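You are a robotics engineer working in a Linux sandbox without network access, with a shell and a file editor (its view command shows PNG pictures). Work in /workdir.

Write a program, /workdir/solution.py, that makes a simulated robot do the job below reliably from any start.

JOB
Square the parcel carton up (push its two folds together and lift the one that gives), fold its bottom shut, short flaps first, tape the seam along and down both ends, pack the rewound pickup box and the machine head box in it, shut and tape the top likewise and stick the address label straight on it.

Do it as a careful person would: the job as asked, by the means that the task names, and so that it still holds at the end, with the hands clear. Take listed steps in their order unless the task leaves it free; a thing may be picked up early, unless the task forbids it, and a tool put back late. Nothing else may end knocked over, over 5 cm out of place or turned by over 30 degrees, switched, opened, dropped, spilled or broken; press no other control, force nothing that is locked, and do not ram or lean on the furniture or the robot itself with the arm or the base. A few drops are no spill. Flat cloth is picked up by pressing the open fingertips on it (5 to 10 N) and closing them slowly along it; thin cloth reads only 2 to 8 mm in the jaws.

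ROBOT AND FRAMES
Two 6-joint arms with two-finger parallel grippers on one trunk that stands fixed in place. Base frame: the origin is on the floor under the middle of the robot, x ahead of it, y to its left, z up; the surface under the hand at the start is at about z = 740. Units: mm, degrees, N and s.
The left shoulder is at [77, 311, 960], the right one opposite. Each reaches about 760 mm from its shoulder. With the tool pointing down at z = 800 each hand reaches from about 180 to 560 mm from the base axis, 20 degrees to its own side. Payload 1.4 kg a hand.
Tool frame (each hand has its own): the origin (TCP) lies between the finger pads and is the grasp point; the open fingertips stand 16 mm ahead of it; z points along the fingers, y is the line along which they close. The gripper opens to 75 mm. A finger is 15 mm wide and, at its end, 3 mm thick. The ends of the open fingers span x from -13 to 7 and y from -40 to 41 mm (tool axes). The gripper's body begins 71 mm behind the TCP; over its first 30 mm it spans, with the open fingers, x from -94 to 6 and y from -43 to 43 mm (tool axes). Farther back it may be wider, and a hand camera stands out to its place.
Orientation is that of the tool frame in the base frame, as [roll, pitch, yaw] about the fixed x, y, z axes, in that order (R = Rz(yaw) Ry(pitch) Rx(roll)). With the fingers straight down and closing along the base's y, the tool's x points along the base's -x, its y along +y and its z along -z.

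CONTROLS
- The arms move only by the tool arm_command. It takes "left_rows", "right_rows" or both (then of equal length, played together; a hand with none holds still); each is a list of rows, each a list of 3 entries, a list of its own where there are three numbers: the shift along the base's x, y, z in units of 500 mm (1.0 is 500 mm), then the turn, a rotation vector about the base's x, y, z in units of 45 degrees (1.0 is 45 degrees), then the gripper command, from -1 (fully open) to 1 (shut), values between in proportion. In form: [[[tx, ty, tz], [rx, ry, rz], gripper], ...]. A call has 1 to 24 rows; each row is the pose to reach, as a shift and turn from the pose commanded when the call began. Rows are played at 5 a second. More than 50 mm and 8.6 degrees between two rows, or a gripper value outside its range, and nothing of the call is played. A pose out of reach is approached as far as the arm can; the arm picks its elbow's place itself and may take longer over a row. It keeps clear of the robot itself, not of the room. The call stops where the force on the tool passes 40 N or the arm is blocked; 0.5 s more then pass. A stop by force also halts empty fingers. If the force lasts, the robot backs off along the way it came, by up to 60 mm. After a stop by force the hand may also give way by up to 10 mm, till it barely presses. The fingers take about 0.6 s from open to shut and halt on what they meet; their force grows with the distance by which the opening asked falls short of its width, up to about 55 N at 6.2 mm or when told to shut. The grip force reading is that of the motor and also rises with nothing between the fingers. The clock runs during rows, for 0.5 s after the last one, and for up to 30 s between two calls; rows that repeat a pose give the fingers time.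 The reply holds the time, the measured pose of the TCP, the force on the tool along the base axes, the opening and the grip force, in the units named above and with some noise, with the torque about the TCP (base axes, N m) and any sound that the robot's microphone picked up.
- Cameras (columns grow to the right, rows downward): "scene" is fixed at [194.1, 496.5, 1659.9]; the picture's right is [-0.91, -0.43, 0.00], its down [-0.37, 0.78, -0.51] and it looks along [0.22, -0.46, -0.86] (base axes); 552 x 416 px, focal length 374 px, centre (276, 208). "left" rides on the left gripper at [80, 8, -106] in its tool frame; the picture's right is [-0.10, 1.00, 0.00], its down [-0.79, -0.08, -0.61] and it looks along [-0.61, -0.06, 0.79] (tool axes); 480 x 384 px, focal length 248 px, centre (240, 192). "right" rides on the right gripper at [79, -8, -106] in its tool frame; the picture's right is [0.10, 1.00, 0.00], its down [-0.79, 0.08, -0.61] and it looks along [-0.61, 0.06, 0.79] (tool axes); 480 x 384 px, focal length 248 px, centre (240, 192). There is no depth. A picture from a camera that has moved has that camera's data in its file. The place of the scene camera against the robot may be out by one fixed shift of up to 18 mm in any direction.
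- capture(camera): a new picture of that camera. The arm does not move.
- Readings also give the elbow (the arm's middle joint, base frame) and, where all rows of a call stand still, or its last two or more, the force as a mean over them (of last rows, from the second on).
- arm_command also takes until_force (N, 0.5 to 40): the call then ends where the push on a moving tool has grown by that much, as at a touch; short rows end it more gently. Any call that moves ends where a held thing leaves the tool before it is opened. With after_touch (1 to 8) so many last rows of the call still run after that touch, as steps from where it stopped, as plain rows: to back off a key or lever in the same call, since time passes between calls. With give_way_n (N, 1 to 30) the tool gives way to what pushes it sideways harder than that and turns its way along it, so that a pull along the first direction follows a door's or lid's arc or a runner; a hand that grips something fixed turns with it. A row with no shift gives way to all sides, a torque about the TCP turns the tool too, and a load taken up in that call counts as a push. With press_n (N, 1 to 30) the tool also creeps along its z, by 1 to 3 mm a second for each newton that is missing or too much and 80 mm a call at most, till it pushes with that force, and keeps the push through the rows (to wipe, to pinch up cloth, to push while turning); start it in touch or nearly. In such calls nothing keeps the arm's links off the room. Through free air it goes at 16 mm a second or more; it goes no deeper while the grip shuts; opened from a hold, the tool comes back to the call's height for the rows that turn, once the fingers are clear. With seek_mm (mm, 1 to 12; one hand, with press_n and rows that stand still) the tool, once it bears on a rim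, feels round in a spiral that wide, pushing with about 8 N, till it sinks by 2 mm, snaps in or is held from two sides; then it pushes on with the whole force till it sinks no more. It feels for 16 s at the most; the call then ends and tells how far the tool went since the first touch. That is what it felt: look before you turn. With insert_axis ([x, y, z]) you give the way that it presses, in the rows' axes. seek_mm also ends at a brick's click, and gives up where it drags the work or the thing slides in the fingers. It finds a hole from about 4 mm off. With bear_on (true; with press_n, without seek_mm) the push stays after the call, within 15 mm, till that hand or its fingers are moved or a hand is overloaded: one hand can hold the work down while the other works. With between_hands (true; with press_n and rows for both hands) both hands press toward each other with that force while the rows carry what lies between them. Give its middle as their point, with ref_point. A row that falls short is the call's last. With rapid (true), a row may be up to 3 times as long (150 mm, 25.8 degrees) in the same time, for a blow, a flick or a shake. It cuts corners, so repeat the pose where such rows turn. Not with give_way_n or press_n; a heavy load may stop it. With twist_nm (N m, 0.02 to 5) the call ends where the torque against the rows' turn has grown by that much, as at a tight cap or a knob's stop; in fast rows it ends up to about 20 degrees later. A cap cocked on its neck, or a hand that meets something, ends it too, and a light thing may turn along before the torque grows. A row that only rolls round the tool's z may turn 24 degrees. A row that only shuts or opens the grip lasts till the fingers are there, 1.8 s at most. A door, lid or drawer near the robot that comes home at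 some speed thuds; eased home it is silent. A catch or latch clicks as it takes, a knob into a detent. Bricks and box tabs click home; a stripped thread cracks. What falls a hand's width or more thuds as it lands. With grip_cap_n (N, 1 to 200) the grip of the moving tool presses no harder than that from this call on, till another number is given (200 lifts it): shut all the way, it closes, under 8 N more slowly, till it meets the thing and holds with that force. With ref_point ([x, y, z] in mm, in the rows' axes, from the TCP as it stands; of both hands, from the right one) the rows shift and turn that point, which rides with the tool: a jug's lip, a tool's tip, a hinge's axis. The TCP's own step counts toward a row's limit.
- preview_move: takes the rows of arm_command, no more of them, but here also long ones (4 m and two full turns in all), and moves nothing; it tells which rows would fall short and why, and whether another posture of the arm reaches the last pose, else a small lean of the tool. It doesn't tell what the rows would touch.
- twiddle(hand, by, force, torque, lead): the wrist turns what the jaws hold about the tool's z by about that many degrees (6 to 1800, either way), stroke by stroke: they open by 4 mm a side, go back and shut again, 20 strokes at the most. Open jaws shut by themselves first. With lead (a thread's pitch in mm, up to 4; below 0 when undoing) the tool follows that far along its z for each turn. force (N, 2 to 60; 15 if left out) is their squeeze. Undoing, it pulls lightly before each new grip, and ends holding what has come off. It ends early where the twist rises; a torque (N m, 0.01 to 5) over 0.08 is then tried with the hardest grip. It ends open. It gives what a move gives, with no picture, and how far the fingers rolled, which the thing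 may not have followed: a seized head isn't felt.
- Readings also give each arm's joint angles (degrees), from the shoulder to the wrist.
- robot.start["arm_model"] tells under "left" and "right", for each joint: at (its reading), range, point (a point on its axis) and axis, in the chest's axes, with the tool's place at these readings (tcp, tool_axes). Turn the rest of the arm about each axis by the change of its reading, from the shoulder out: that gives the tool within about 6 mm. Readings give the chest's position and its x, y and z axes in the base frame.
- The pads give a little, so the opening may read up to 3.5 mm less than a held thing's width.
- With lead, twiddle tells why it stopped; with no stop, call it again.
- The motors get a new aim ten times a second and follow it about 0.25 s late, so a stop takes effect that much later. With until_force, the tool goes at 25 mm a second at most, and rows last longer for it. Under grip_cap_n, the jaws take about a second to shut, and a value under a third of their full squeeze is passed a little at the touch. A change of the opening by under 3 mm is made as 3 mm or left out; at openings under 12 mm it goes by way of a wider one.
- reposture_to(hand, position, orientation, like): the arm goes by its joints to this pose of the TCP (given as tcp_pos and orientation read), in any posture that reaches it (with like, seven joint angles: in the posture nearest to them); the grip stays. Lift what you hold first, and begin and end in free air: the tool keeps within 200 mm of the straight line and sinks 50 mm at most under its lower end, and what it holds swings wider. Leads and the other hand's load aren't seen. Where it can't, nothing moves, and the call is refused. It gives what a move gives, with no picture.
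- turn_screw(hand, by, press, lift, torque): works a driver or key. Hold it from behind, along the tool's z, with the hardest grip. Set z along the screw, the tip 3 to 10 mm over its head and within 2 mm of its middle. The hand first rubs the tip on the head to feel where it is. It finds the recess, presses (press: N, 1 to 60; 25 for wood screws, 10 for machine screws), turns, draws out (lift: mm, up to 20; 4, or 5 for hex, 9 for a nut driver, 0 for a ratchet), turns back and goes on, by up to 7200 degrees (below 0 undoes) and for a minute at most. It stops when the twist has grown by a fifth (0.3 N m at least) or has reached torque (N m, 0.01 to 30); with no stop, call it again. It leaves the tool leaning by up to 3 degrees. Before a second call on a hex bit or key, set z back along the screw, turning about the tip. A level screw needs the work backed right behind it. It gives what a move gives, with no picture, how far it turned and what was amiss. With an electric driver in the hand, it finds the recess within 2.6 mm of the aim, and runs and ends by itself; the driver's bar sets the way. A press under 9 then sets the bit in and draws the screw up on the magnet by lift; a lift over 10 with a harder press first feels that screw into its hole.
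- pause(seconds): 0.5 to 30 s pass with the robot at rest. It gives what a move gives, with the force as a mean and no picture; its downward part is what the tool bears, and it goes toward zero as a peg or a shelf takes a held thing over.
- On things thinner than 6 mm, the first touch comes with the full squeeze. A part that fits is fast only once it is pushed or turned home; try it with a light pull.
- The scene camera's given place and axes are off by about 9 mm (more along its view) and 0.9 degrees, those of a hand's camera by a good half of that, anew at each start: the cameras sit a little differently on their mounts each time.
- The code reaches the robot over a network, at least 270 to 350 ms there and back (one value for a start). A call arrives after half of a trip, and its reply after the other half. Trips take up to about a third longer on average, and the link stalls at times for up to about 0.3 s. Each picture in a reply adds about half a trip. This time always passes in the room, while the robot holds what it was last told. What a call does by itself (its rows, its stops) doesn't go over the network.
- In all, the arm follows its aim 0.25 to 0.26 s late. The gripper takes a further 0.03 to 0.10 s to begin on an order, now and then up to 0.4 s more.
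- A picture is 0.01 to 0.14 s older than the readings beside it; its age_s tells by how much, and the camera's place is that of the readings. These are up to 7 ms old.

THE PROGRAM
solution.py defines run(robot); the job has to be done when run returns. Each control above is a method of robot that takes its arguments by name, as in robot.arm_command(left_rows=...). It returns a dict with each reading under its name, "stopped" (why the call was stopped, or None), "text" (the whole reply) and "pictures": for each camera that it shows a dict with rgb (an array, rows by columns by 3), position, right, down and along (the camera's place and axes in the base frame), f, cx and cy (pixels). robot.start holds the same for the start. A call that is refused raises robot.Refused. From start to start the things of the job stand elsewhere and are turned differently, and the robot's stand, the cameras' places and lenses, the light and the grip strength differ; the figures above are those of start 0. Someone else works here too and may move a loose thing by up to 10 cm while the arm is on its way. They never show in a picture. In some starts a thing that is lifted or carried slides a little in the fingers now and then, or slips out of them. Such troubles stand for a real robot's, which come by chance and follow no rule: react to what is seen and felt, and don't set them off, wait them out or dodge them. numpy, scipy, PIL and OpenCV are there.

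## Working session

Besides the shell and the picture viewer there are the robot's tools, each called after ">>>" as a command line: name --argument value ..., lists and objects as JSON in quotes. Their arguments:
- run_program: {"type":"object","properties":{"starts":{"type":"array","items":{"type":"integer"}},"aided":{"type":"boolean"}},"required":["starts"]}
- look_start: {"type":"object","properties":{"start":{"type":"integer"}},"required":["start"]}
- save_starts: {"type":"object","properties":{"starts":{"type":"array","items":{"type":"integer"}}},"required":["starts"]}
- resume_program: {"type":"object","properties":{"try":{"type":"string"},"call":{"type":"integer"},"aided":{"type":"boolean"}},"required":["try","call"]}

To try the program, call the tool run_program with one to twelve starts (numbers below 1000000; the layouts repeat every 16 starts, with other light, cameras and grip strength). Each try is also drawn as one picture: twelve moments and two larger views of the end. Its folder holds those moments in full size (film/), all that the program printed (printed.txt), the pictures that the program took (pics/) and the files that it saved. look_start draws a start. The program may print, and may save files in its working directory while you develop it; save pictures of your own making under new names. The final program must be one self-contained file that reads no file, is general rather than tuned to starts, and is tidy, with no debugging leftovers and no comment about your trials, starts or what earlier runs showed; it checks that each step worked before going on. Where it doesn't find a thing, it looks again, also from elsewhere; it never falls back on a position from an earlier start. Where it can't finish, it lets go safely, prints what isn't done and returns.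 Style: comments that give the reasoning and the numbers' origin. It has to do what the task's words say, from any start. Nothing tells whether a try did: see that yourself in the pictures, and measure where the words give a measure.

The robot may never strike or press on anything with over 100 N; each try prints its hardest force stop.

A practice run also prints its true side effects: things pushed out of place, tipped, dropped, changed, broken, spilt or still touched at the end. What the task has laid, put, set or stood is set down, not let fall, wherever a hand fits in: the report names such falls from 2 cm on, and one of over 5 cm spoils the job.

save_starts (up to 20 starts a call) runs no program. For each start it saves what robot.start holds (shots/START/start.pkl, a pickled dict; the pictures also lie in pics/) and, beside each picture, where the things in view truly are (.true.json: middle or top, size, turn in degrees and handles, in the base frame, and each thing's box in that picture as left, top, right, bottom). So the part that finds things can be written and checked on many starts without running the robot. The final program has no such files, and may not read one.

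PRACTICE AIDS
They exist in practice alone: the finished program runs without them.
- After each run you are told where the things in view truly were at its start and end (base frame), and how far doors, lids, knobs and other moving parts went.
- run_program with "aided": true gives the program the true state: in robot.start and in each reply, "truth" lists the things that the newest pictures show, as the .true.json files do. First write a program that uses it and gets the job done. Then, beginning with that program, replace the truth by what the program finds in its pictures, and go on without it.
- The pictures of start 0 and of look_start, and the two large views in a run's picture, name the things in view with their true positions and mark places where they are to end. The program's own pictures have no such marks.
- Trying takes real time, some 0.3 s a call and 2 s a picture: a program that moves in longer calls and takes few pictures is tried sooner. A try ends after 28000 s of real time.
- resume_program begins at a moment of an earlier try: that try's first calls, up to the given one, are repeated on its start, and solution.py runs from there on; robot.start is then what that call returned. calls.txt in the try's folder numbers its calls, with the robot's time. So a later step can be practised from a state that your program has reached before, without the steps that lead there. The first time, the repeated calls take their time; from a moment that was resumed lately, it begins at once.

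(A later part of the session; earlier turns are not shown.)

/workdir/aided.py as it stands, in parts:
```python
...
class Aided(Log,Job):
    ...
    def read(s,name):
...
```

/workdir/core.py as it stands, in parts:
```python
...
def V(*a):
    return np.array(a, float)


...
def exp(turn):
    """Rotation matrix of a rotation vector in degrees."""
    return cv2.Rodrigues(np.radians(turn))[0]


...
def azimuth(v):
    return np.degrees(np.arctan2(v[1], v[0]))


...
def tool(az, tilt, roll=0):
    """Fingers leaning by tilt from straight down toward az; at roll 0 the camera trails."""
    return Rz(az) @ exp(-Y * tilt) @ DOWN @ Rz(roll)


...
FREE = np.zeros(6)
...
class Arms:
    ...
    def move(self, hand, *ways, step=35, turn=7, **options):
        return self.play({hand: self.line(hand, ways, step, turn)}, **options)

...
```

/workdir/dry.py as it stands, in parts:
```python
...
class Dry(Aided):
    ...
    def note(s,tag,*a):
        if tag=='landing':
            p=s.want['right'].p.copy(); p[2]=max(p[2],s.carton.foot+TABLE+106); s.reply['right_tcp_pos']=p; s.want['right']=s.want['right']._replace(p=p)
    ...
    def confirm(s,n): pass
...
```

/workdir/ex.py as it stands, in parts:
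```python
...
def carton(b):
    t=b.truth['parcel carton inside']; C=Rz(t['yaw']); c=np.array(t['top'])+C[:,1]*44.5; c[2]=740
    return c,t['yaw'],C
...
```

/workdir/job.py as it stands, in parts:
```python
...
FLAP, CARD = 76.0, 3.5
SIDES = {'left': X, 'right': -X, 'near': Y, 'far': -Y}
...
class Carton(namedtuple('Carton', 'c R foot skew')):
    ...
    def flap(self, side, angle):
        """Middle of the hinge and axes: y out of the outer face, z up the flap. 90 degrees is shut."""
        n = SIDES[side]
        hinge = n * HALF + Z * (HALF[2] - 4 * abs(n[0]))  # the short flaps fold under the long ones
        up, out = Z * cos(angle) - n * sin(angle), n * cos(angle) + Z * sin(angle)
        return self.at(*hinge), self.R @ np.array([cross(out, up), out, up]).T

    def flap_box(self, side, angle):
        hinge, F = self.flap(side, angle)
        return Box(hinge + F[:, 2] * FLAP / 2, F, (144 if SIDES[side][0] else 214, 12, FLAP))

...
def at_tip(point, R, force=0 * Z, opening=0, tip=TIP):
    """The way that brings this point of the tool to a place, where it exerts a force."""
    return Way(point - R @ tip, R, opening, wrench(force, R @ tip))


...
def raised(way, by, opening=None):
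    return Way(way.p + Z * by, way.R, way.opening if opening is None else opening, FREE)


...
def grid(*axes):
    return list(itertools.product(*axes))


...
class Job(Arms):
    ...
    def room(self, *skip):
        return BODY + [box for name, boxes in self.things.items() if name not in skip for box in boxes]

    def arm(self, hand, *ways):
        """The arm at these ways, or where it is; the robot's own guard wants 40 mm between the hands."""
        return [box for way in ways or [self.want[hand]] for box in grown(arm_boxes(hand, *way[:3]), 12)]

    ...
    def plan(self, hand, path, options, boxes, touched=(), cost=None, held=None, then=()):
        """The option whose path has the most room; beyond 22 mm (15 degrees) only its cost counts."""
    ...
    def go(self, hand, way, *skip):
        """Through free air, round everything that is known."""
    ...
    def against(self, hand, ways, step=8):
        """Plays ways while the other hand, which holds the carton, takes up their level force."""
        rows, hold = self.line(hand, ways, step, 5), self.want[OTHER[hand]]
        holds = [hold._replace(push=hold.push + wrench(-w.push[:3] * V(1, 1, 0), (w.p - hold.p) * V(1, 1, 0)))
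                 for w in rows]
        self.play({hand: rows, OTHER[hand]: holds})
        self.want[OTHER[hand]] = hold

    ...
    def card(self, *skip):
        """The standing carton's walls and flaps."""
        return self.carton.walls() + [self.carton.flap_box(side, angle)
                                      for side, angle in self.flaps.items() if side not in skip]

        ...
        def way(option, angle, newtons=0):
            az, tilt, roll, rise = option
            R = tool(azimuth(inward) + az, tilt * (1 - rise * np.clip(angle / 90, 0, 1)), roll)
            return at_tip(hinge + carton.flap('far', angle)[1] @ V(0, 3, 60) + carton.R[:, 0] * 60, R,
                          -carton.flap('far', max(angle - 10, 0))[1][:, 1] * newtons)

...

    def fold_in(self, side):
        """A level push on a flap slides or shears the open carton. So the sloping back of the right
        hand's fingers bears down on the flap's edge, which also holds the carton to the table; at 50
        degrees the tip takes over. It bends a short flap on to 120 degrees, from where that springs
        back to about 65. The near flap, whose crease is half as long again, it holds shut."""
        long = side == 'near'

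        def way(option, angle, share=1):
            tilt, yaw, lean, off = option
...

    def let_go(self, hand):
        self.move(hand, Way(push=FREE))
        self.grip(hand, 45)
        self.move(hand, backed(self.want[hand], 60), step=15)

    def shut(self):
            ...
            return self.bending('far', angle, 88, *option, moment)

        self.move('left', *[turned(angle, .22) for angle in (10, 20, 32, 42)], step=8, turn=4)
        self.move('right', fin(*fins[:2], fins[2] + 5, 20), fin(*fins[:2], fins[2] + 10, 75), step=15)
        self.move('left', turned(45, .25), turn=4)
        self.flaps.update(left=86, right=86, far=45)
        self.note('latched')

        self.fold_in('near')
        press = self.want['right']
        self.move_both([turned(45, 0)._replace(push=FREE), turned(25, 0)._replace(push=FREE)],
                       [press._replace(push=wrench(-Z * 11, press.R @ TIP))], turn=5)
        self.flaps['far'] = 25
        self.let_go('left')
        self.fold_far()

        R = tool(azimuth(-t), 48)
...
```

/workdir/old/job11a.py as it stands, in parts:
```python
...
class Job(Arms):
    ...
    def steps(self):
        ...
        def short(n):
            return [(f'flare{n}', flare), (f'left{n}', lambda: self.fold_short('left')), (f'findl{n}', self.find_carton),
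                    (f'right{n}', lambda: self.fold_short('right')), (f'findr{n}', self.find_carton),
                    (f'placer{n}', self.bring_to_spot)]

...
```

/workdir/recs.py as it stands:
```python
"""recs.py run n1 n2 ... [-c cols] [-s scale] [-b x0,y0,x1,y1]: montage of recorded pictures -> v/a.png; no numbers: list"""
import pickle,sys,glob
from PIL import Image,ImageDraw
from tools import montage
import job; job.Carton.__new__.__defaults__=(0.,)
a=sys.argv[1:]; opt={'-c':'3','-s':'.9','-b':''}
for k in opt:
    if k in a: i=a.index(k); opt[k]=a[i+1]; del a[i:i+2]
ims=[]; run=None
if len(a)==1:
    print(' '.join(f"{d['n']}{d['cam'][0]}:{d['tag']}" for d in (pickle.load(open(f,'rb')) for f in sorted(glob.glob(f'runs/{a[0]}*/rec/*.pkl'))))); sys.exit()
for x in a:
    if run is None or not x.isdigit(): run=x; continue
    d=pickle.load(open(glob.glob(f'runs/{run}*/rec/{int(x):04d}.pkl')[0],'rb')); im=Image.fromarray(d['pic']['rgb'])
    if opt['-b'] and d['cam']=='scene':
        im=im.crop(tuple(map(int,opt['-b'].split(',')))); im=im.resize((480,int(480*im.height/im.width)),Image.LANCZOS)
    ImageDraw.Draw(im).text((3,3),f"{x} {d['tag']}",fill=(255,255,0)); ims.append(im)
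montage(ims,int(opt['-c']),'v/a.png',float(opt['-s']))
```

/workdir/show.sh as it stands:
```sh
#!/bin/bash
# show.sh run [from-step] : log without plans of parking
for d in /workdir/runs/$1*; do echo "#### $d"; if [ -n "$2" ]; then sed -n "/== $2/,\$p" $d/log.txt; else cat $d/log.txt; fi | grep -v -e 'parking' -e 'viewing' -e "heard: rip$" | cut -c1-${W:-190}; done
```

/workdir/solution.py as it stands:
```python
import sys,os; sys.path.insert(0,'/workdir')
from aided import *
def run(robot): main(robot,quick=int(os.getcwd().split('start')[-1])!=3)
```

```bash
cd /workdir && ./show.sh 081 | head -24; python3 recs.py 081_start15 131 132 133 -c 2>&1 | tail -3; ls runs/081_start15/rec runs/081_start15/film
```

```text
#### /workdir/runs/081_start15
resumed /workdir/runs/080_start15/ck_left1_124_t230.90.pkl
== left1 call 124 t231 real 0
   plan right camming (-14, 0, 6, 10) 23
#131 t245 folding 55 l:e[0 -0 0]F[0 0 -0]o75 r:e[-2 0 5]F[1 1 -6]o0 | bT=4 fB=-4 lB=52 lW=84 in[358 -110 911] y-56 t90
#133 t248 folding 90 r:e[-2 6 8]F[1 -0 -7]o0 | lB=51 lW=86 in[358 -110 911] y-56 t90
#135 t251 folded left r:e[-4 16 26]F[2 2 -15]o0 | bT=7 lB=61 lW=89 in[358 -110 911] y-56 t89
== findl1 call 136 t254 real 43
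   found [394 -178 866] az 121 off [29 -57 0] shear 85.5 lB=31 lW=86 in[391 -173 911] y-59 t90
== right1 call 141 t261 real 54
   plan right camming (-14, -15, -12, -10) 23
#148 t274 folding 55 l:e[0 -0 -0]F[0 0 -0]o75 r:e[-0 3 0]F[-0 -0 -5]o0 | lB=31 lW=85 rB=52 in[387 -168 911] y-59 t90
#150 t276 folding 90 r:e[2 -4 4]F[-0 1 -6]o0 | lB=31 lW=85 rB=52 in[371 -137 911] y-57 t90
#152 t279 folded right r:e[11 -5 27]F[4 -1 -15]o0 | bT=8 fT=-6 lB=31 lW=86 rB=58 in[381 -134 914] y-58 t90
== findr1 call 153 t282 real 95
   found [367 -123 866] az 123 off [-27 55 0] shear 84.3 lB=31 lW=84 rB=30 in[363 -117 911] y-57 t90
== placer1 call 158 t289 real 107
== shut1 call 158 t289 real 107
   plan left corner (-55, 1) 18
#167 t301 corner l:e[-1 2 -0]F[0 -1 -3]o2 r:e[-1 0 -1]F[0 0 1]o75 | bB=-6 lB=31 lW=84 rB=30 in[370 -117 916] y-56 t94
   plan right flattening (-12, 5, 8) 8
#171 t311 flattened r:e[-4 -2 -7]F[0 1 -1]o0 | bB=-6 bT=4 lB=31 lW=94 rB=32 in[386 -140 914] y-56 t93
Traceback (most recent call last):
  File "/workdir/aided.py", line 140, in main
    if k in a: i=a.index(k); opt[k]=a[i+1]; del a[i:i+2]
                                    ~^^^^^
IndexError: list index out of range
runs/081_start15/film:
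00_0s.png
01_26s.png
02_50s.png
03_76s.png
04_103s.png
05_129s.png
06_169s.png
07_214s.png
08_245s.png
09_268s.png
10_290s.png
11_311s.png

runs/081_start15/rec:
0127.pkl
0128.pkl
0129.pkl
0131.pkl
0133.pkl
0135.pkl
0141.pkl
0144.pkl
0145.pkl
0146.pkl
0148.pkl
0150.pkl
0152.pkl
0158.pkl
0161.pkl
0162.pkl
0163.pkl
0167.pkl
0171.pkl
```

```bash
cd /workdir && cat recs.py; python3 recs.py 081_start15 131 133 135 148 150 152
```

```text
"""recs.py run n1 n2 ... [-c cols] [-s scale] [-b x0,y0,x1,y1]: montage of recorded pictures -> v/a.png; no numbers: list"""
import pickle,sys,glob
from PIL import Image,ImageDraw
from tools import montage
import job; job.Carton.__new__.__defaults__=(0.,)
a=sys.argv[1:]; opt={'-c':'3','-s':'.9','-b':''}
for k in opt:
    if k in a: i=a.index(k); opt[k]=a[i+1]; del a[i:i+2]
ims=[]; run=None
if len(a)==1:
    print(' '.join(f"{d['n']}{d['cam'][0]}:{d['tag']}" for d in (pickle.load(open(f,'rb')) for f in sorted(glob.glob(f'runs/{a[0]}*/rec/*.pkl'))))); sys.exit()
for x in a:
    if run is None or not x.isdigit(): run=x; continue
    d=pickle.load(open(glob.glob(f'runs/{run}*/rec/{int(x):04d}.pkl')[0],'rb')); im=Image.fromarray(d['pic']['rgb'])
    if opt['-b'] and d['cam']=='scene':
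        im=im.crop(tuple(map(int,opt['-b'].split(',')))); im=im.resize((480,int(480*im.height/im.width)),Image.LANCZOS)
    ImageDraw.Draw(im).text((3,3),f"{x} {d['tag']}",fill=(255,255,0)); ims.append(im)
montage(ims,int(opt['-c']),'v/a.png',float(opt['-s']))
```

View /workdir/v/a.png

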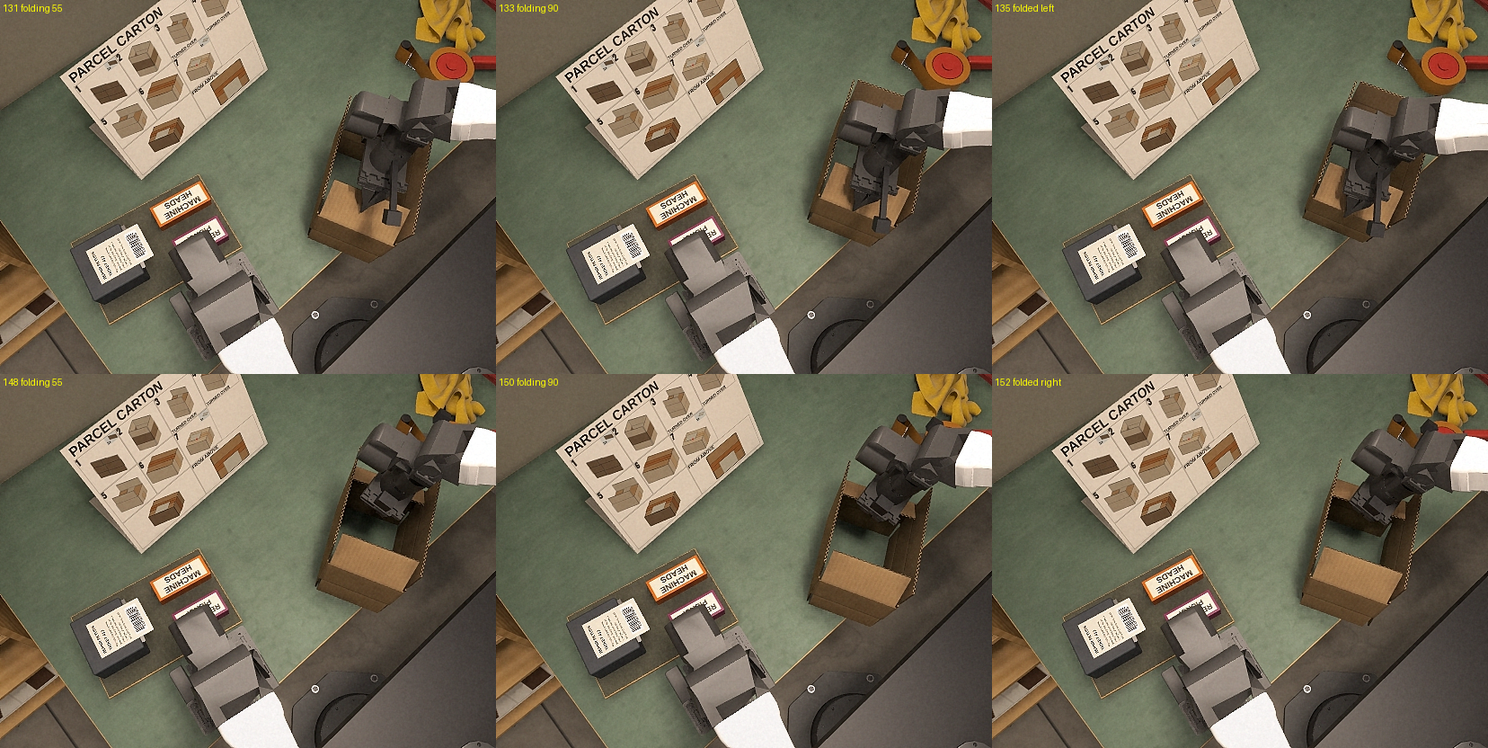

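```bash
cd /workdir && python3 - <<'E'
s=open('job.py').read()
a=s.index("    def fold_in(self, side):"); b=s.index("    def let_go(self, hand):")
new='''    def flap_way(self, side, option, angle, tilt, by_tip, force=0 * Z):
        """The right hand on a flap: with its tip on the face, or with the sloping back of its fingers on the edge."""
        extra, yaw, lean, off = option
        (hinge, F), inward = self.carton.flap(side, angle), -self.carton.R @ SIDES[side]
        R = exp(inward * lean) @ tool(azimuth(inward) + yaw, tilt + extra)
        point, radius = (V(0, 0, 16), by_tip) if by_tip else (V(-26, 0, -11), FLAP)
        return at_tip(hinge + F @ V(off, 2, radius), R, inward * force[0] + Z * force[2], tip=point)

    def fold_short(self, side):
        """A level push on a flap slides or shears the open carton, and a fingertip slips on a steep one.
        So the back of the fingers bears down on the flap's edge, which also holds the carton to the table.
        From there the flap springs back to 45 degrees; the tip bends it on to 120, and it stays at 65."""
        # Angle of the flap, tilt of the hand, the tip's distance from the hinge; level and downward force.
        by_edge = [(0, -14, 0, 0, 0), (5, -14, 0, 2, 5.5), (15, -14, 0, 1.4, 5.3), (28, -18, 0, .7, 5),
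                   (45, -27, 0, .3, 4), (62, -36, 0, 0, 3.5), (80, -38, 0, 0, 4)]
        by_tip = [(46, -2, 60, 0, 0), (58, -2, 60, .6, 1.5), (74, -2, 60, .5, 3.2), (90, -2, 60, 0, 3.7),
                  (106, -2, 60, -.3, 4.2), (122, -2, 60, -.6, 4.6)]

        def ways(option, stages):
            return [self.flap_way(side, option, *stage[:3], V(stage[3], 0, -stage[4])) for stage in stages]

        def folding(*option):
            return [raised(ways(option, by_edge[:1])[0], 25), *ways(option, by_edge[::2] + by_tip[::5])]

        options = grid((-6, 0, 6), (-24, -12, 0, 12), range(-30, 31, 6), range(-30, 31, 10))
        option = self.plan('right', folding, options, self.room('carton') + self.arm('left'),
                           [self.carton.flap_box(other, self.flaps[other]) for other in ('near', 'far')],
                           lambda extra, yaw, lean, off: abs(extra) / 3 + abs(yaw) / 8 + abs(lean) / 10 + abs(off) / 15)
        self.things['carton'] = self.card()
        self.go('right', folding(*option)[0])
        self.confirm('carton')
        if self.flaps[side] < 40:
            self.move('right', folding(*option)[0], *ways(option, by_edge), step=7, turn=4)
            self.note('folding 80')
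            self.move('right', raised(self.want['right'], 10), raised(self.want['right'], 45), step=15)
        self.move('right', raised(ways(option, by_tip)[0], 25), step=15)
        self.move('right', *ways(option, by_tip), step=7)
        self.note('folded ' + side)
        back = [way._replace(push=FREE) for way in ways(option, by_tip)[:-4:-1]]
        self.move('right', *back[1:], raised(back[-1], 70), step=15)
        self.flaps[side] = 65
        self.things['carton'] = self.card()

    def fold_near(self):
        """Like a short flap, but in one go, as the left hand holds the carton. The crease is half as long again."""
        stages = [(0, -8, 0, 0, 0), (5, -8, 0, 4, 8), (15, -8, 0, 3.5, 8), (28, -8, 0, 2.5, 7.5), (44, -8, 0, 2.3, 6.5),
                  (58, -2, 48, 3, 5.5), (72, 10, 52, 2, 5.5), (90, 26, 52, .5, 7)]

        def ways(*option):
            return [self.flap_way('near', option, *stage[:3], V(stage[3], 0, -stage[4])) for stage in stages]

        def folding(*option):
            return [raised(ways(*option)[0], 25), *ways(*option)[1::2]]

        options = grid((-8, 0, 8), (-15, 0, 15), range(-30, 31, 6), range(-70, 11, 10))
        option = self.plan('right', folding, options, self.room('carton') + self.arm('left'),
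                           [self.carton.flap_box('far', self.flaps['far'])],
                           lambda extra, yaw, lean, off: abs(extra) / 3 + abs(yaw) / 8 + abs(lean) / 10 + abs(off + 30) / 15)
        self.things['carton'] = self.card()
        self.go('right', folding(*option)[0])
        self.against('right', ways(*option)[:5], step=7)
        self.note('folding 44')
        self.against('right', ways(*option)[5:], step=6)
        self.flaps['near'] = 90
        self.note('folded near')

'''
s=s[:a]+new+s[b:]
s=s.replace("self.fold_in('near')","self.fold_near()").replace("self.fold_in(","self.fold_short(")
open('job.py','w').write(s)
E
sed -i "s/def run(robot): main(robot,/def run(robot): main(robot,until='tape1',/" solution.py; cat solution.py
```

```text
import sys,os; sys.path.insert(0,'/workdir')
from aided import *
def run(robot): main(robot,until='tape1',quick=int(os.getcwd().split('start')[-1])!=3)
```

>>> resume_program --try "runs/080_start15" --call 124 --aided true

```text
start 15: the program ran to its end; ended at 398 s after 81 calls; force stops 0; side effects: parcel left bottom is still touched; parcel back bottom is still touched; parcel front bottom is still touched; picture: runs/082_start15/film.png
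truly, at the start (base frame, mm): parcel carton middle [468.0, -90.0, 742.0], turned -68.0 degrees; rewound pickup box middle [516.0, 191.0, 772.0], turned 80.0 degrees; parcel carton inside top [427.0, -107.0, 818.0], turned -68.0 degrees; machine head box middle [604.0, 175.0, 769.0], turned 80.0 degrees; address label middle [588.0, 335.0, 827.0], turned -10.0 degrees; parcel carton left bottom flap middle [376.0, -89.0, 748.0], turned to 0.0 degrees (shut 90.0, open 0.0); parcel carton front bottom flap middle [386.0, -123.0, 742.0], turned to 0.0 degrees (shut 90.0, open 0.0); parcel carton left wall middle [455.0, -57.0, 748.0], turned to 2.0 degrees (shut 90.0, open 0.0); parcel carton back bottom flap middle [442.0, -262.0, 751.0], turned to 0.0 degrees (shut 90.0, open 0.0); parcel carton left top flap middle [533.0, -25.0, 748.0], turned to 0.0 degrees (shut 90.0, open 0.0); parcel carton front top flap middle [550.0, -57.0, 742.0], turned to 0.0 degrees (shut 90.0, open 0.0); parcel carton back wall middle [524.0, -229.0, 751.0], turned to 178.0 degrees (shut 90.0, open 0.0); label feeder middle [593.0, 361.0, 789.0], turned -10.0 degrees; parcel carton back top flap middle [606.0, -195.0, 751.0], turned to 0.0 degrees (shut 90.0, open 0.0)
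truly, at the end (base frame, mm): parcel carton middle [352.0, -131.0, 867.0], turned -46.0 degrees; rewound pickup box middle [516.0, 191.0, 772.0], turned 80.0 degrees; machine head box middle [604.0, 175.0, 769.0], turned 80.0 degrees; address label middle [588.0, 335.0, 827.0], turned -10.0 degrees; parcel carton left bottom flap middle [355.0, -25.0, 897.0], turned to 115.5 degrees (shut 90.0, open 0.0); parcel carton front bottom flap middle [352.0, -131.0, 955.0], turned to -0.5 degrees (shut 90.0, open 0.0); parcel carton left wall middle [333.0, 1.0, 866.0], turned to 87.4 degrees (shut 90.0, open 0.0); parcel carton back bottom flap middle [453.0, -42.0, 951.0], turned to 29.8 degrees (shut 90.0, open 0.0); parcel carton back wall middle [468.0, -29.0, 867.0], turned to 92.6 degrees (shut 90.0, open 0.0); parcel carton left top flap middle [333.0, 1.0, 781.0], turned to 0.1 degrees (shut 90.0, open 0.0); parcel carton right bottom flap middle [462.0, -132.0, 915.0], turned to 88.2 degrees (shut 90.0, open 0.0); parcel carton front top flap middle [351.0, -133.0, 778.0], turned to -4.2 degrees (shut 90.0, open 0.0); parcel carton back top flap middle [468.0, -30.0, 778.0], turned to 0.6 degrees (shut 90.0, open 0.0); parcel carton right wall middle [487.0, -161.0, 867.0], turned to 87.4 degrees (shut 90.0, open 0.0); parcel carton right top flap middle [488.0, -161.0, 782.0], turned to 0.1 degrees (shut 90.0, open 0.0); olive work board middle [576.0, 270.0, 746.0], turned -10.0 degrees
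truly, parts that move: parcel carton left bottom flap turns from 90 (shut) to 0 (open) degrees: 0 at the start, 0 to 128.2 on the way, 115.5 at the end; parcel carton front bottom flap turns from 90 (shut) to 0 (open) degrees: 0 at the start, -2.8 to 42.6 on the way, -0.5 at the end; parcel carton left wall turns from 90 (shut) to 0 (open) degrees: 2 at the start, 2 to 89.4 on the way, 87.4 at the end; parcel carton back bottom flap turns from 90 (shut) to 0 (open) degrees: 0 at the start, -7.7 to 90.3 on the way, 29.8 at the end; parcel carton left top flap turns from 90 (shut) to 0 (open) degrees: 0 at the start, 0 to 0.2 on the way, 0.1 at the end; parcel carton front top flap turns from 90 (shut) to 0 (open) degrees: 0 at the start, -16.2 to 1.4 on the way, -4.2 at the end; parcel carton back wall turns from 90 (shut) to 0 (open) degrees: 178 at the start, 90.6 to 178 on the way, 92.6 at the end; parcel carton back top flap turns from 90 (shut) to 0 (open) degrees: 0 at the start, -0.1 to 4.4 on the way, 0.6 at the end
failed in shut1
```

```bash
cd /workdir && ./show.sh 082
```

```text
#### /workdir/runs/082_start15
resumed /workdir/runs/081_start15/ck_left1_124_t230.90.pkl
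== left1 call 124 t231 real 0
   plan right folding (0, 0, 6, 0) 21
#131 t246 folding 80 l:e[0 -0 0]F[0 0 -0]o75 r:e[-3 3 5]F[0 -0 -4]o0 | lB=78 lW=87 in[358 -110 911] y-56 t90
#135 t255 folded left r:e[-4 1 2]F[1 0 -6]o0 | lB=128 lW=87 in[358 -110 911] y-56 t88
== findl1 call 136 t258 real 46
   found [374 -131 866] az 118 off [8 -10 0] shear 87.4 lB=69 lW=87 in[372 -128 911] y-62 t90
== right1 call 141 t265 real 58
   plan right folding (0, 0, -6, 0) 21
#149 t283 folding 80 l:e[0 -0 0]F[0 0 -0]o75 r:e[1 -2 4]F[1 -0 -4]o0 | lB=82 lW=87 rB=79 in[371 -127 911] y-62 t90
#153 t292 folded right r:e[-0 -2 3]F[1 -0 -6]o0 | lB=69 lW=87 rB=132 in[368 -119 911] y-62 t90
== findr1 call 154 t295 real 110
   found [371 -125 866] az 118 off [-3 6 0] shear 87.4 lB=68 lW=87 rB=71 in[369 -122 911] y-62 t90
== placer1 call 159 t303 real 123
== shut1 call 159 t303 real 123
   plan left corner (-75, 1) 25
#168 t315 corner l:e[-1 0 -1]F[0 0 -3]o2 r:e[-0 0 0]F[0 0 -0]o75 | bB=-5 lB=68 lW=87 rB=70 in[372 -120 918] y-62 t95
   plan right flattening (-12, 0, 8) 8
#172 t325 flattened r:e[-3 0 -0]F[0 1 -3]o0 | bB=-8 bT=4 lB=98 lW=87 rB=104 in[370 -120 914] y-63 t92
  #173 !  the right forearm leant on something, up to 4 N
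#176 t333 latched l:e[1 1 5]F[2 -1 -3]o2 r:e[1 1 -3]F[-0 -2 1]o0 | bB=43 lB=84 lW=87 rB=89 in[370 -123 911] y-63 t90
   plan right folding (8, 0, 0, -30) 9
#180 t346 folding 44 r:e[-5 -4 -2]F[2 1 -5]o0 | bB=44 fB=43 lB=87 lW=89 rB=87 in[373 -126 911] y-63 t90
#182 t349 folded near r:e[-28 -13 -4]F[7 4 -16]o0 | bB=45 fB=20 fT=-8 lB=86 lW=89 rB=87 in[391 -115 911] y-58 t90
   plan left folding (45, 50, -150, 0) 27
#191 t375 closing far 14 5 l:e[4 3 -5]F[-4 -2 -2]o0 r:e[-20 -9 -6]F[8 3 -16]o0 | bB=52 fB=19 fT=-14 lB=86 lW=88 rB=88 in[397 -108 910] y-56 t89
#192 t376 closing far 24 6 l:e[-6 0 -3]F[-4 -3 -2]o0 | bB=52 fB=19 fT=-15 lB=86 lW=88 rB=88 in[398 -105 910] y-54 t89
#193 t378 closing far 34 6 l:e[-3 1 -5]F[-3 -2 -2]o0 | bB=59 fB=19 fT=-16 lB=87 lW=88 rB=89 in[398 -104 910] y-54 t89
#194 t379 closing far 43 6 l:e[1 1 -4]F[-4 -2 -4]o0 | bB=66 fB=19 fT=-16 lB=87 lW=88 rB=89 in[398 -104 910] y-54 t89
#195 t380 closing far 56 6 l:e[2 2 -6]F[-4 -1 -4]o0 | bB=74 fB=19 fT=-16 lB=88 lW=88 rB=89 in[398 -103 910] y-54 t89
#196 t382 closing far 73 6 l:e[5 3 -5]F[-3 -1 -5]o0 | bB=84 fB=19 fT=-16 lB=89 lW=88 rB=90 in[399 -103 910] y-54 t89
#197 t383 closing far 86 6 l:e[7 4 1]F[-2 -1 -7]o0 | bB=90 fB=19 fT=-16 lB=90 lW=88 rB=90 in[398 -103 910] y-54 t89
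#199 t384 folded far l:e[7 4 1]F[-2 -1 -7]o0 | bB=90 fB=19 fT=-16 lB=90 lW=88 rB=90 in[398 -103 910] y-53 t89
#205 t396 shut l:e[1 11 -14]F[-1 0 -5]o60 r:e[-1 2 -4]F[-1 -1 2]o0 | bB=30 fT=-4 lB=116 lW=87 rB=88 in[398 -103 910] y-53 t90
Traceback (most recent call last):
  File "/workdir/aided.py", line 140, in main
    try: step(); break
         ~~~~^^
  File "/workdir/job.py", line 796, in shut
    self.note('shut')
    ~~~~~~~~~^^^^^^^^
  File "/workdir/aided.py", line 35, in note
    if tag=='shut' and min(F+[90])<75 or tag=='flattened' and max(F+[0])<60: raise Trouble('flaps')
                                                                             ^^^^^^^^^^^^^^^^^^^^^^
job.Trouble: flaps
```

```bash
cd /workdir && python3 - <<'E'
s=open('job.py').read()
a=s.index("    def fold_near(self):"); b=s.index("    def let_go(self, hand):")
new='''    def fold_near(self):
        """Like a short flap, with a crease half as long again. The far flap ends the first go at 60 degrees."""
        by_edge = [(0, -8, 0, 0, 0), (5, -8, 0, 4, 8), (15, -8, 0, 3.2, 8), (28, -10, 0, 2, 7.5), (44, -14, 0, 1.3, 6),
                   (60, -18, 0, .8, 5.5)]
        by_tip = [(28, 14, 64, 0, 0), (40, 14, 64, 1.6, 1.6), (54, 16, 63, 2.2, 3.4), (70, 20, 61, 1.5, 4.6),
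                  (90, 26, 58, .3, 6)]

        def ways(option, stages):
            return [self.flap_way('near', option, *stage[:3], V(stage[3], 0, -stage[4])) for stage in stages]

        def folding(*option):
            return [raised(ways(option, by_edge[:1])[0], 25), *ways(option, by_edge[1::2] + by_tip[::2])]

        options = grid((-8, 0, 8), (-15, 0, 15), range(-30, 31, 6), range(-70, 11, 10))
        option = self.plan('right', folding, options, self.room('carton') + self.arm('left'),
                           [self.carton.flap_box('far', self.flaps['far'])],
                           lambda extra, yaw, lean, off: abs(extra) / 3 + abs(yaw) / 8 + abs(lean) / 10 + abs(off + 30) / 15)
        self.things['carton'] = self.card()
        self.go('right', folding(*option)[0])
        self.against('right', ways(option, by_edge), step=7)
        self.note('folding 60')
        start = ways(option, by_tip)[0]
        self.against('right', [raised(self.want['right'], 8), raised(self.want['right'], 45), raised(start, 25), start], step=15)
        self.note('folding 28')
        self.against('right', ways(option, by_tip[:3]), step=6)
        self.note('folding 54')
        self.against('right', ways(option, by_tip[3:]), step=6)
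        self.flaps['near'] = 90
        self.note('folded near')

'''
s=s[:a]+new+s[b:]
open('job.py','w').write(s)
E
sed -i "s/until='tape1'/until='pack1'/" solution.py
```

```text
(no output)
```

>>> resume_program --try "runs/082_start15" --call 159 --aided true

```text
start 15: the program ran to its end; ended at 664 s after 204 calls; force stops 0; side effects: none; picture: runs/083_start15/film.png
truly, at the start (base frame, mm): parcel carton middle [468.0, -90.0, 742.0], turned -68.0 degrees; rewound pickup box middle [516.0, 191.0, 772.0], turned 80.0 degrees; parcel carton inside top [427.0, -107.0, 818.0], turned -68.0 degrees; machine head box middle [604.0, 175.0, 769.0], turned 80.0 degrees; address label middle [588.0, 335.0, 827.0], turned -10.0 degrees; parcel carton left bottom flap middle [376.0, -89.0, 748.0], turned to 0.0 degrees (shut 90.0, open 0.0); parcel carton front bottom flap middle [386.0, -123.0, 742.0], turned to 0.0 degrees (shut 90.0, open 0.0); parcel carton left wall middle [455.0, -57.0, 748.0], turned to 2.0 degrees (shut 90.0, open 0.0); parcel carton back bottom flap middle [442.0, -262.0, 751.0], turned to 0.0 degrees (shut 90.0, open 0.0); parcel carton left top flap middle [533.0, -25.0, 748.0], turned to 0.0 degrees (shut 90.0, open 0.0); parcel carton front top flap middle [550.0, -57.0, 742.0], turned to 0.0 degrees (shut 90.0, open 0.0); parcel carton back wall middle [524.0, -229.0, 751.0], turned to 178.0 degrees (shut 90.0, open 0.0); label feeder middle [593.0, 361.0, 789.0], turned -10.0 degrees; parcel carton back top flap middle [606.0, -195.0, 751.0], turned to 0.0 degrees (shut 90.0, open 0.0)
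truly, at the end (base frame, mm): parcel carton middle [427.0, -78.0, 792.0], turned -54.0 degrees; rewound pickup box middle [516.0, 191.0, 772.0], turned 80.0 degrees; parcel carton inside top [365.0, -123.0, 748.0], turned -54.0 degrees; machine head box middle [604.0, 175.0, 769.0], turned 80.0 degrees; address label middle [588.0, 335.0, 827.0], turned -10.0 degrees; parcel carton back top flap middle [304.0, -170.0, 882.0], turned to -0.0 degrees (shut 90.0, open 0.0); parcel carton right top flap middle [432.0, -215.0, 878.0], turned to 0.1 degrees (shut 90.0, open 0.0); parcel carton back wall middle [304.0, -171.0, 793.0], turned to 91.1 degrees (shut 90.0, open 0.0); parcel carton front top flap middle [426.0, -79.0, 881.0], turned to 1.9 degrees (shut 90.0, open 0.0); parcel carton right wall middle [431.0, -215.0, 793.0], turned to 88.9 degrees (shut 90.0, open 0.0); parcel carton left top flap middle [301.0, -34.0, 878.0], turned to 1.3 degrees (shut 90.0, open 0.0); parcel carton back bottom flap middle [335.0, -148.0, 742.0], turned to 89.9 degrees (shut 90.0, open 0.0); parcel carton right bottom flap middle [408.0, -184.0, 746.0], turned to 89.7 degrees (shut 90.0, open 0.0); parcel carton left wall middle [300.0, -34.0, 793.0], turned to 88.9 degrees (shut 90.0, open 0.0); parcel carton front bottom flap middle [396.0, -101.0, 742.0], turned to 90.0 degrees (shut 90.0, open 0.0); parcel carton left bottom flap middle [323.0, -64.0, 746.0], turned to 89.7 degrees (shut 90.0, open 0.0)
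truly, parts that move: parcel carton left bottom flap turns from 90 (shut) to 0 (open) degrees: 0 at the start, 0 to 128.2 on the way, 89.7 at the end; parcel carton front bottom flap turns from 90 (shut) to 0 (open) degrees: 0 at the start, -1.5 to 90.3 on the way, 90 at the end; parcel carton left wall turns from 90 (shut) to 0 (open) degrees: 2 at the start, 2 to 90 on the way, 88.9 at the end; parcel carton back bottom flap turns from 90 (shut) to 0 (open) degrees: 0 at the start, -8.7 to 90.3 on the way, 89.9 at the end; parcel carton left top flap turns from 90 (shut) to 0 (open) degrees: 0 at the start, 0 to 1.8 on the way, 1.3 at the end; parcel carton front top flap turns from 90 (shut) to 0 (open) degrees: 0 at the start, -24.8 to 15.5 on the way, 1.9 at the end; parcel carton back wall turns from 90 (shut) to 0 (open) degrees: 178 at the start, 90 to 178 on the way, 91.1 at the end; parcel carton back top flap turns from 90 (shut) to 0 (open) degrees: 0 at the start, -0.9 to 6.3 on the way, -0 at the end
```

```bash
cd /workdir && W=170 ./show.sh 083 | head -90
```

```text
#### /workdir/runs/083_start15
resumed /workdir/runs/082_start15/ck_shut1_159_t302.90.pkl
== shut1 call 159 t303 real 0
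   plan left corner (-75, 1) 25
#168 t315 corner l:e[-0 1 -2]F[-0 -0 -3]o2 r:e[-0 0 -0]F[0 0 0]o75 | bB=-6 lB=68 lW=87 rB=70 in[374 -119 916] y-61 t94
   plan right flattening (-12, 0, 8) 8
#172 t326 flattened r:e[-1 -1 -0]F[-0 1 -3]o0 | bB=-9 bT=6 lB=97 lW=87 rB=103 in[374 -120 912] y-61 t91
#176 t333 latched l:e[2 2 5]F[2 -2 -4]o2 r:e[1 1 -4]F[-0 -2 1]o0 | bB=43 bT=3 lB=84 lW=87 rB=89 in[371 -121 911] y-62 t90
   plan right folding (8, 0, 0, -30) 6
#180 t347 folding 60 r:e[-10 -6 4]F[1 1 -6]o0 | bB=44 bT=3 fB=54 lB=88 lW=89 rB=87 in[373 -125 911] y-63 t90
#182 t351 folding 28 r:e[-1 0 -1]F[0 0 0]o0 | bB=44 bT=3 fB=26 lB=86 lW=90 rB=87 in[382 -122 911] y-60 t90
#184 t354 folding 54 r:e[0 2 2]F[2 1 -4]o0 | bB=44 bT=3 fB=49 lB=87 lW=90 rB=87 in[380 -124 911] y-61 t90
#186 t357 folded near r:e[5 3 4]F[0 -0 -6]o0 | bB=44 bT=3 fB=90 fT=3 lB=90 lW=90 rB=90 in[380 -125 911] y-61 t90
   plan left folding (45, 50, -150, 0) 26
#195 t382 closing far 46 5 l:e[-1 1 -4]F[-4 -2 -2]o0 r:e[4 2 3]F[4 1 -11]o0 | bB=44 bT=3 fB=90 fT=3 lB=90 lW=90 rB=90 in[379 -126 911] y-61 t90
#196 t384 closing far 67 5 l:e[3 2 -1]F[-3 -2 -4]o0 | bB=65 bT=3 fB=90 fT=4 lB=90 lW=90 rB=90 in[378 -126 911] y-61 t90
#197 t386 closing far 81 5 l:e[4 2 6]F[-2 -2 -7]o0 | bB=81 bT=3 fB=90 fT=4 lB=90 lW=90 rB=90 in[378 -126 911] y-61 t90
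#199 t387 folded far l:e[5 2 3]F[-2 -1 -7]o0 | bB=90 bT=3 fB=90 fT=4 lB=90 lW=90 rB=90 in[378 -126 911] y-61 t90
#205 t399 shut l:e[7 -4 9]F[-0 0 -8]o60 r:e[-1 1 -2]F[-0 -0 1]o0 | bB=90 fB=90 fT=4 lB=90 lW=90 rB=90 in[378 -126 911] y-61 t90
== tape1 call 205 t399 real 252
#215 t418 gun taken r:e[1 2 -2]F[-1 -1 0]o22 | bB=90 fB=90 fT=4 lB=90 lW=90 rB=90 in[378 -126 911] y-61 t90
#224 t434 roll [-142 -3 -53] [-134 1 -53] [0 0 0] | bB=90 fB=90 fT=4 lB=90 lW=90 rB=90 in[378 -126 911] y-61 t90
#227 t437 roll [-117 -3 -53] [-127 -3 -53] [4 -0 -1] | bB=90 fB=88 fT=4 lB=90 lW=89 rB=90 in[367 -117 915] y-61 t88
#230 t440 roll [-114 -4 -11] [-126 -9 -12] [4 1 1] | bB=90 fB=88 fT=4 lB=90 lW=89 rB=90 RIP in[362 -109 914] y-62 t88
#233 t443 roll [-114 -10 11] [-110 -7 9] [1 1 1] | bB=90 fB=90 fT=4 lB=90 lW=89 rB=90 in[373 -115 911] y-62 t90
#236 t446 roll [-101 -3 12] [-98 -0 11] [-0 0 -2] | bB=90 fB=90 fT=4 lB=90 lW=89 rB=90 in[373 -115 911] y-62 t90
  #237 !  heard: snap, rip
#239 t448 roll [-103 -1 10] [-98 -1 11] [-1 0 -5] | bB=90 fB=90 fT=4 lB=90 lW=89 rB=90 in[373 -115 911] y-62 t90
  #240 !  heard: rip, rip
#242 t452 roll [-33 -1 12] [-40 2 11] [0 -1 -6] | bB=90 fB=90 fT=4 lB=90 lW=89 rB=90 in[373 -115 911] y-62 t90
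   plan left pressing (80, 55, -120, 50, -120) 4
#251 t475 held down l:e[-0 1 -1]F[0 -1 -11]o0 | bB=90 fB=90 fT=4 lB=90 lW=89 rB=90 in[373 -115 911] y-62 t90
#254 t478 roll [7 -4 12] [-1 -3 10] [1 0 -5] | bB=90 fB=90 fT=4 lB=90 lW=89 rB=90 RIP in[373 -115 911] y-62 t90
#257 t481 roll [45 -3 12] [38 -1 10] [0 -0 -6] | bB=90 fB=90 fT=4 lB=90 lW=89 rB=90 RIP in[373 -115 911] y-62 t90
#260 t485 roll [79 -3 12] [71 -1 10] [1 0 -5] | bB=90 fB=90 fT=4 lB=90 lW=89 rB=90 RIP in[373 -115 911] y-62 t90
#263 t488 roll [102 -2 13] [93 -1 9] [1 1 -5] | bB=90 fB=90 fT=4 lB=90 lW=89 rB=90 RIP in[373 -115 911] y-62 t90
#266 t491 roll [133 -3 -1] [127 -2 -7] [-1 0 -1] | bB=90 fB=90 fT=4 lB=90 lW=89 rB=90 RIP in[373 -115 911] y-62 t90
#269 t494 roll [122 -1 -0] [127 -7 -6] [-5 1 -1] | bB=90 fB=90 fT=4 lB=90 lW=89 rB=90 RIP in[381 -118 911] y-57 t90
#272 t497 roll [127 -3 -30] [128 -9 -34] [-8 -2 -6] | bB=90 fB=90 fT=4 lB=90 lW=89 rB=90 in[382 -118 911] y-57 t90
#275 t500 roll [125 -0 -49] [127 -5 -54] [-5 0 -1] | bB=90 fB=90 fT=4 lB=90 lW=89 rB=90 in[382 -118 911] y-57 t90
  #276 !  heard: snap
#278 t502 roll [127 -2 -48] [130 -7 -54] [-5 -0 -1] | bB=90 fB=90 fT=4 lB=90 lW=89 rB=90 in[382 -118 911] y-57 t90
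#281 t506 roll [163 -0 -48] [159 -6 -55] [0 -0 -0] | bB=90 fB=90 fT=4 lB=90 lW=89 rB=90 in[382 -118 911] y-57 t90
#288 t522 taped l:e[0 -2 0]F[0 0 -0]o74 r:e[3 2 2]F[-2 -1 0]o22 | bB=90 fB=90 fT=4 lB=90 lW=89 rB=90 in[382 -118 911] y-57 t90
== gun1 call 288 t522 real 636
#297 t544 gun put r:e[1 3 -5]F[-1 -0 1]o60 | bB=90 fB=90 fT=4 lB=90 lW=89 rB=90 in[382 -118 911] y-57 t90
== find3 call 297 t544 real 698
   found [383 -119 866] az 123 off [0 0 0] shear 88.9 bB=90 fB=90 fT=4 lB=90 lW=89 rB=90 in[382 -118 911] y-57 t90
== swing call 303 t556 real 714
   plan right swinging (0, 30, -90) 49
== find3b call 308 t571 real 737
   found [427 -90 866] az 104 off [2 13 0] shear 88.9 bB=90 fB=90 fT=4 lB=90 lW=89 rB=90 in[427 -89 911] y-76 t90
== roll call 313 t577 real 748
   plan left rolling (-20, -90) 55
   plan right rolling (-20, 90) 24
#322 t592 squeezed l:e[-0 -5 6]F[2 -6 0]o75 r:e[-4 4 1]F[-1 6 1]o75 | bB=90 fB=90 lB=90 lW=89 rB=90 in[426 -88 911] y-77 t90
#324 t596 lifted l:e[2 -6 10]F[1 -7 1]o75 r:e[-1 3 4]F[-2 7 1]o75 | bB=90 fB=90 lB=90 lW=89 rB=90 in[432 -88 896] y-77 t175
#326 t598 carried l:e[3 -4 6]F[1 -7 1]o75 r:e[-1 6 4]F[-2 6 2]o75 | bB=90 fB=90 lB=90 lW=89 rB=90 in[368 -117 894] y-80 t173
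#330 t604 laid l:e[-0 -7 18]F[3 -10 -3]o75 r:e[-1 3 6]F[-1 8 -1]o75 | bB=90 fB=90 lB=90 lW=89 rB=90 in[469 -99 819] y-80 t180
== find4 call 331 t608 real 821
   found [425 -108 818] az 100 off [-5 -1 0] shear 88.9 bB=90 fB=90 lB=90 lW=89 rB=90 in[469 -99 819] y-80 t180
== stand2 call 339 t624 real 849
   plan right stand (0, -15, -1, 32, 8) 23
#347 t637 pinched l:e[1 -2 -1]F[-0 0 1]o74 r:e[4 0 9]F[-1 0 -2]o3 | bB=90 fB=90 fT=-25 lB=90 lW=89 rB=90 in[469 -99 819] y-80 t177
#349 t642 hanging r:e[15 6 26]F[0 -0 -6]o2 | bB=90 fB=90 lB=90 lW=89 rB=90 in[419 -96 791] y-60 t125
#351 t646 landing r:e[2 2 7]F[1 -0 -2]o2 | bB=90 fB=90 fT=14 lB=90 lW=89 rB=90 in[377 -112 751] y-58 t93
#352 t647 landing r:e[-2 -1 8]F[2 -0 -3]o2 | bB=90 fB=90 fT=16 lB=90 lW=89 rB=90 in[378 -112 748] y-58 t90
#353 t649 landing r:e[-5 -3 15]F[5 -0 -6]o2 | bB=90 fB=90 fT=15 lB=90 lW=89 rB=90 in[385 -107 748] y-58 t90
#356 t652 dragged r:e[3 1 7]F[0 -0 -2]o2 | bB=90 fB=90 fT=7 lB=90 lW=89 rB=90 in[366 -123 750] y-54 t92
== find5 call 358 t656 real 927
   found [366 -124 794] az 126 off [-9 -4 0] shear 88.9 bB=90 fB=90 lB=90 lW=89 rB=90 in[365 -123 748] y-54 t90
== place2 call 363 t663 real 939
== pack1 call 363 t663 real 939
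```

```bash
cd /workdir && grep -h -B4 -A1 "snap" runs/07[0-5]*/log.txt | cut -c1-150 | head -40; python3 recs.py 083_start15 | tr ' ' '\n' | grep -E '^[0-9]' | tr '\n' ' '
```

```text
#232 t411 roll [123 1 -14] [138 4 -22] [1 1 -1] | bB=90 fB=90 fT=3 lB=90 lW=89 rB=90 RIP in[423 -109 911] y-54 t90
#235 t414 roll [130 -2 -3] [143 2 -12] [0 0 -0] | bB=90 fB=90 fT=3 lB=90 lW=89 rB=90 in[423 -109 911] y-54 t90
#238 t417 roll [108 4 1] [127 6 -9] [-3 1 -0] | bB=90 fB=90 lB=90 lW=89 rB=90 RIP in[424 -110 911] y-53 t90
#241 t420 roll [125 1 -55] [129 2 -65] [-6 -1 -1] | bB=90 fB=90 lB=90 lW=89 rB=90 RIP in[424 -110 911] y-53 t90
  #242 !  heard: snap
#244 t423 roll [124 -1 -52] [131 -1 -61] [-5 -1 -1] | bB=90 fB=90 lB=90 lW=89 rB=90 in[425 -110 911] y-53 t90
--
#571 t1023 roll [77 -3 16] [92 -1 10] [0 -1 -7] | bB=90 bT=90 fB=89 fT=90 lB=90 lT=90 lW=89 rB=90 rT=90 RIP in[351 -179 748] y-52 t90
#574 t1026 roll [128 -2 -10] [148 -1 -22] [1 2 0] | bB=90 bT=90 fB=89 fT=90 lB=90 lT=90 lW=89 rB=90 rT=90 RIP in[351 -179 748] y-52 t90
#577 t1030 roll [132 -2 -3] [149 0 -17] [-0 0 -0] | bB=90 bT=90 fB=89 fT=90 lB=90 lT=90 lW=89 rB=90 rT=90 in[351 -179 748] y-52 t90
#580 t1032 roll [105 4 3] [127 9 -15] [-3 2 -0] | bB=90 bT=90 fB=89 fT=90 lB=90 lT=90 lW=89 rB=90 rT=90 RIP in[351 -179 748] y-52 t90
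  #581 !  heard: rip, snap, rip
#583 t1036 roll [125 -1 -54] [128 3 -70] [-4 2 -1] | bB=90 bT=90 fB=89 fT=90 lB=90 lT=90 lW=89 rB=90 rT=90 in[351 -179 748] y-52 t90
  #584 !  heard: snap
#586 t1039 roll [125 -2 -49] [130 -0 -62] [-6 -2 -3] | bB=90 bT=90 fB=89 fT=90 lB=90 lT=90 lW=89 rB=90 rT=90 in[351 -179 748] y-52 t90
162s:confirm 163l:confirm 164r:confirm 168s:corner 172s:flattened 176s:latched 180s:folding 60 182s:folding 28 184s:folding 54 186s:folded 199s:folded 204s:shut 205l:shut 208s:confirm 209l:confirm 210r:confirm 214s:gun 215r:gun 216l:align 217s:align 220l:align 221s:align 223l:align 224s:align 226l:align 227s:align 229l:align 230s:align 232l:align 233s:align 235l:align 236s:align 238l:align 239s:align 241l:align 242s:align 251s:held 253l:align 254s:align 256l:align 257s:align 259l:align 260s:align 262l:align 263s:align 265l:align 266s:align 268l:align 269s:align 271l:align 272s:align 274l:align 275s:align 277l:align 278s:align 280l:align 281s:align 288s:taped 296s:gun 297r:gun 303s:find 313s:find 318s:confirm 319l:confirm 320r:confirm 322s:squeezed 324s:lifted 326s:carried 328s:laid 329l:laid 330r:laid 336s:find 339r:find 342s:confirm 343l:confirm 344r:confirm 347s:pinched 349s:hanging 356s:dragged 363s:find 
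```

```bash
cd /workdir && python3 recs.py 083_start15 227 230 233 236 239 242 303 313 324 -b 290,90,510,290 -s 1
```

```text
(no output)
```

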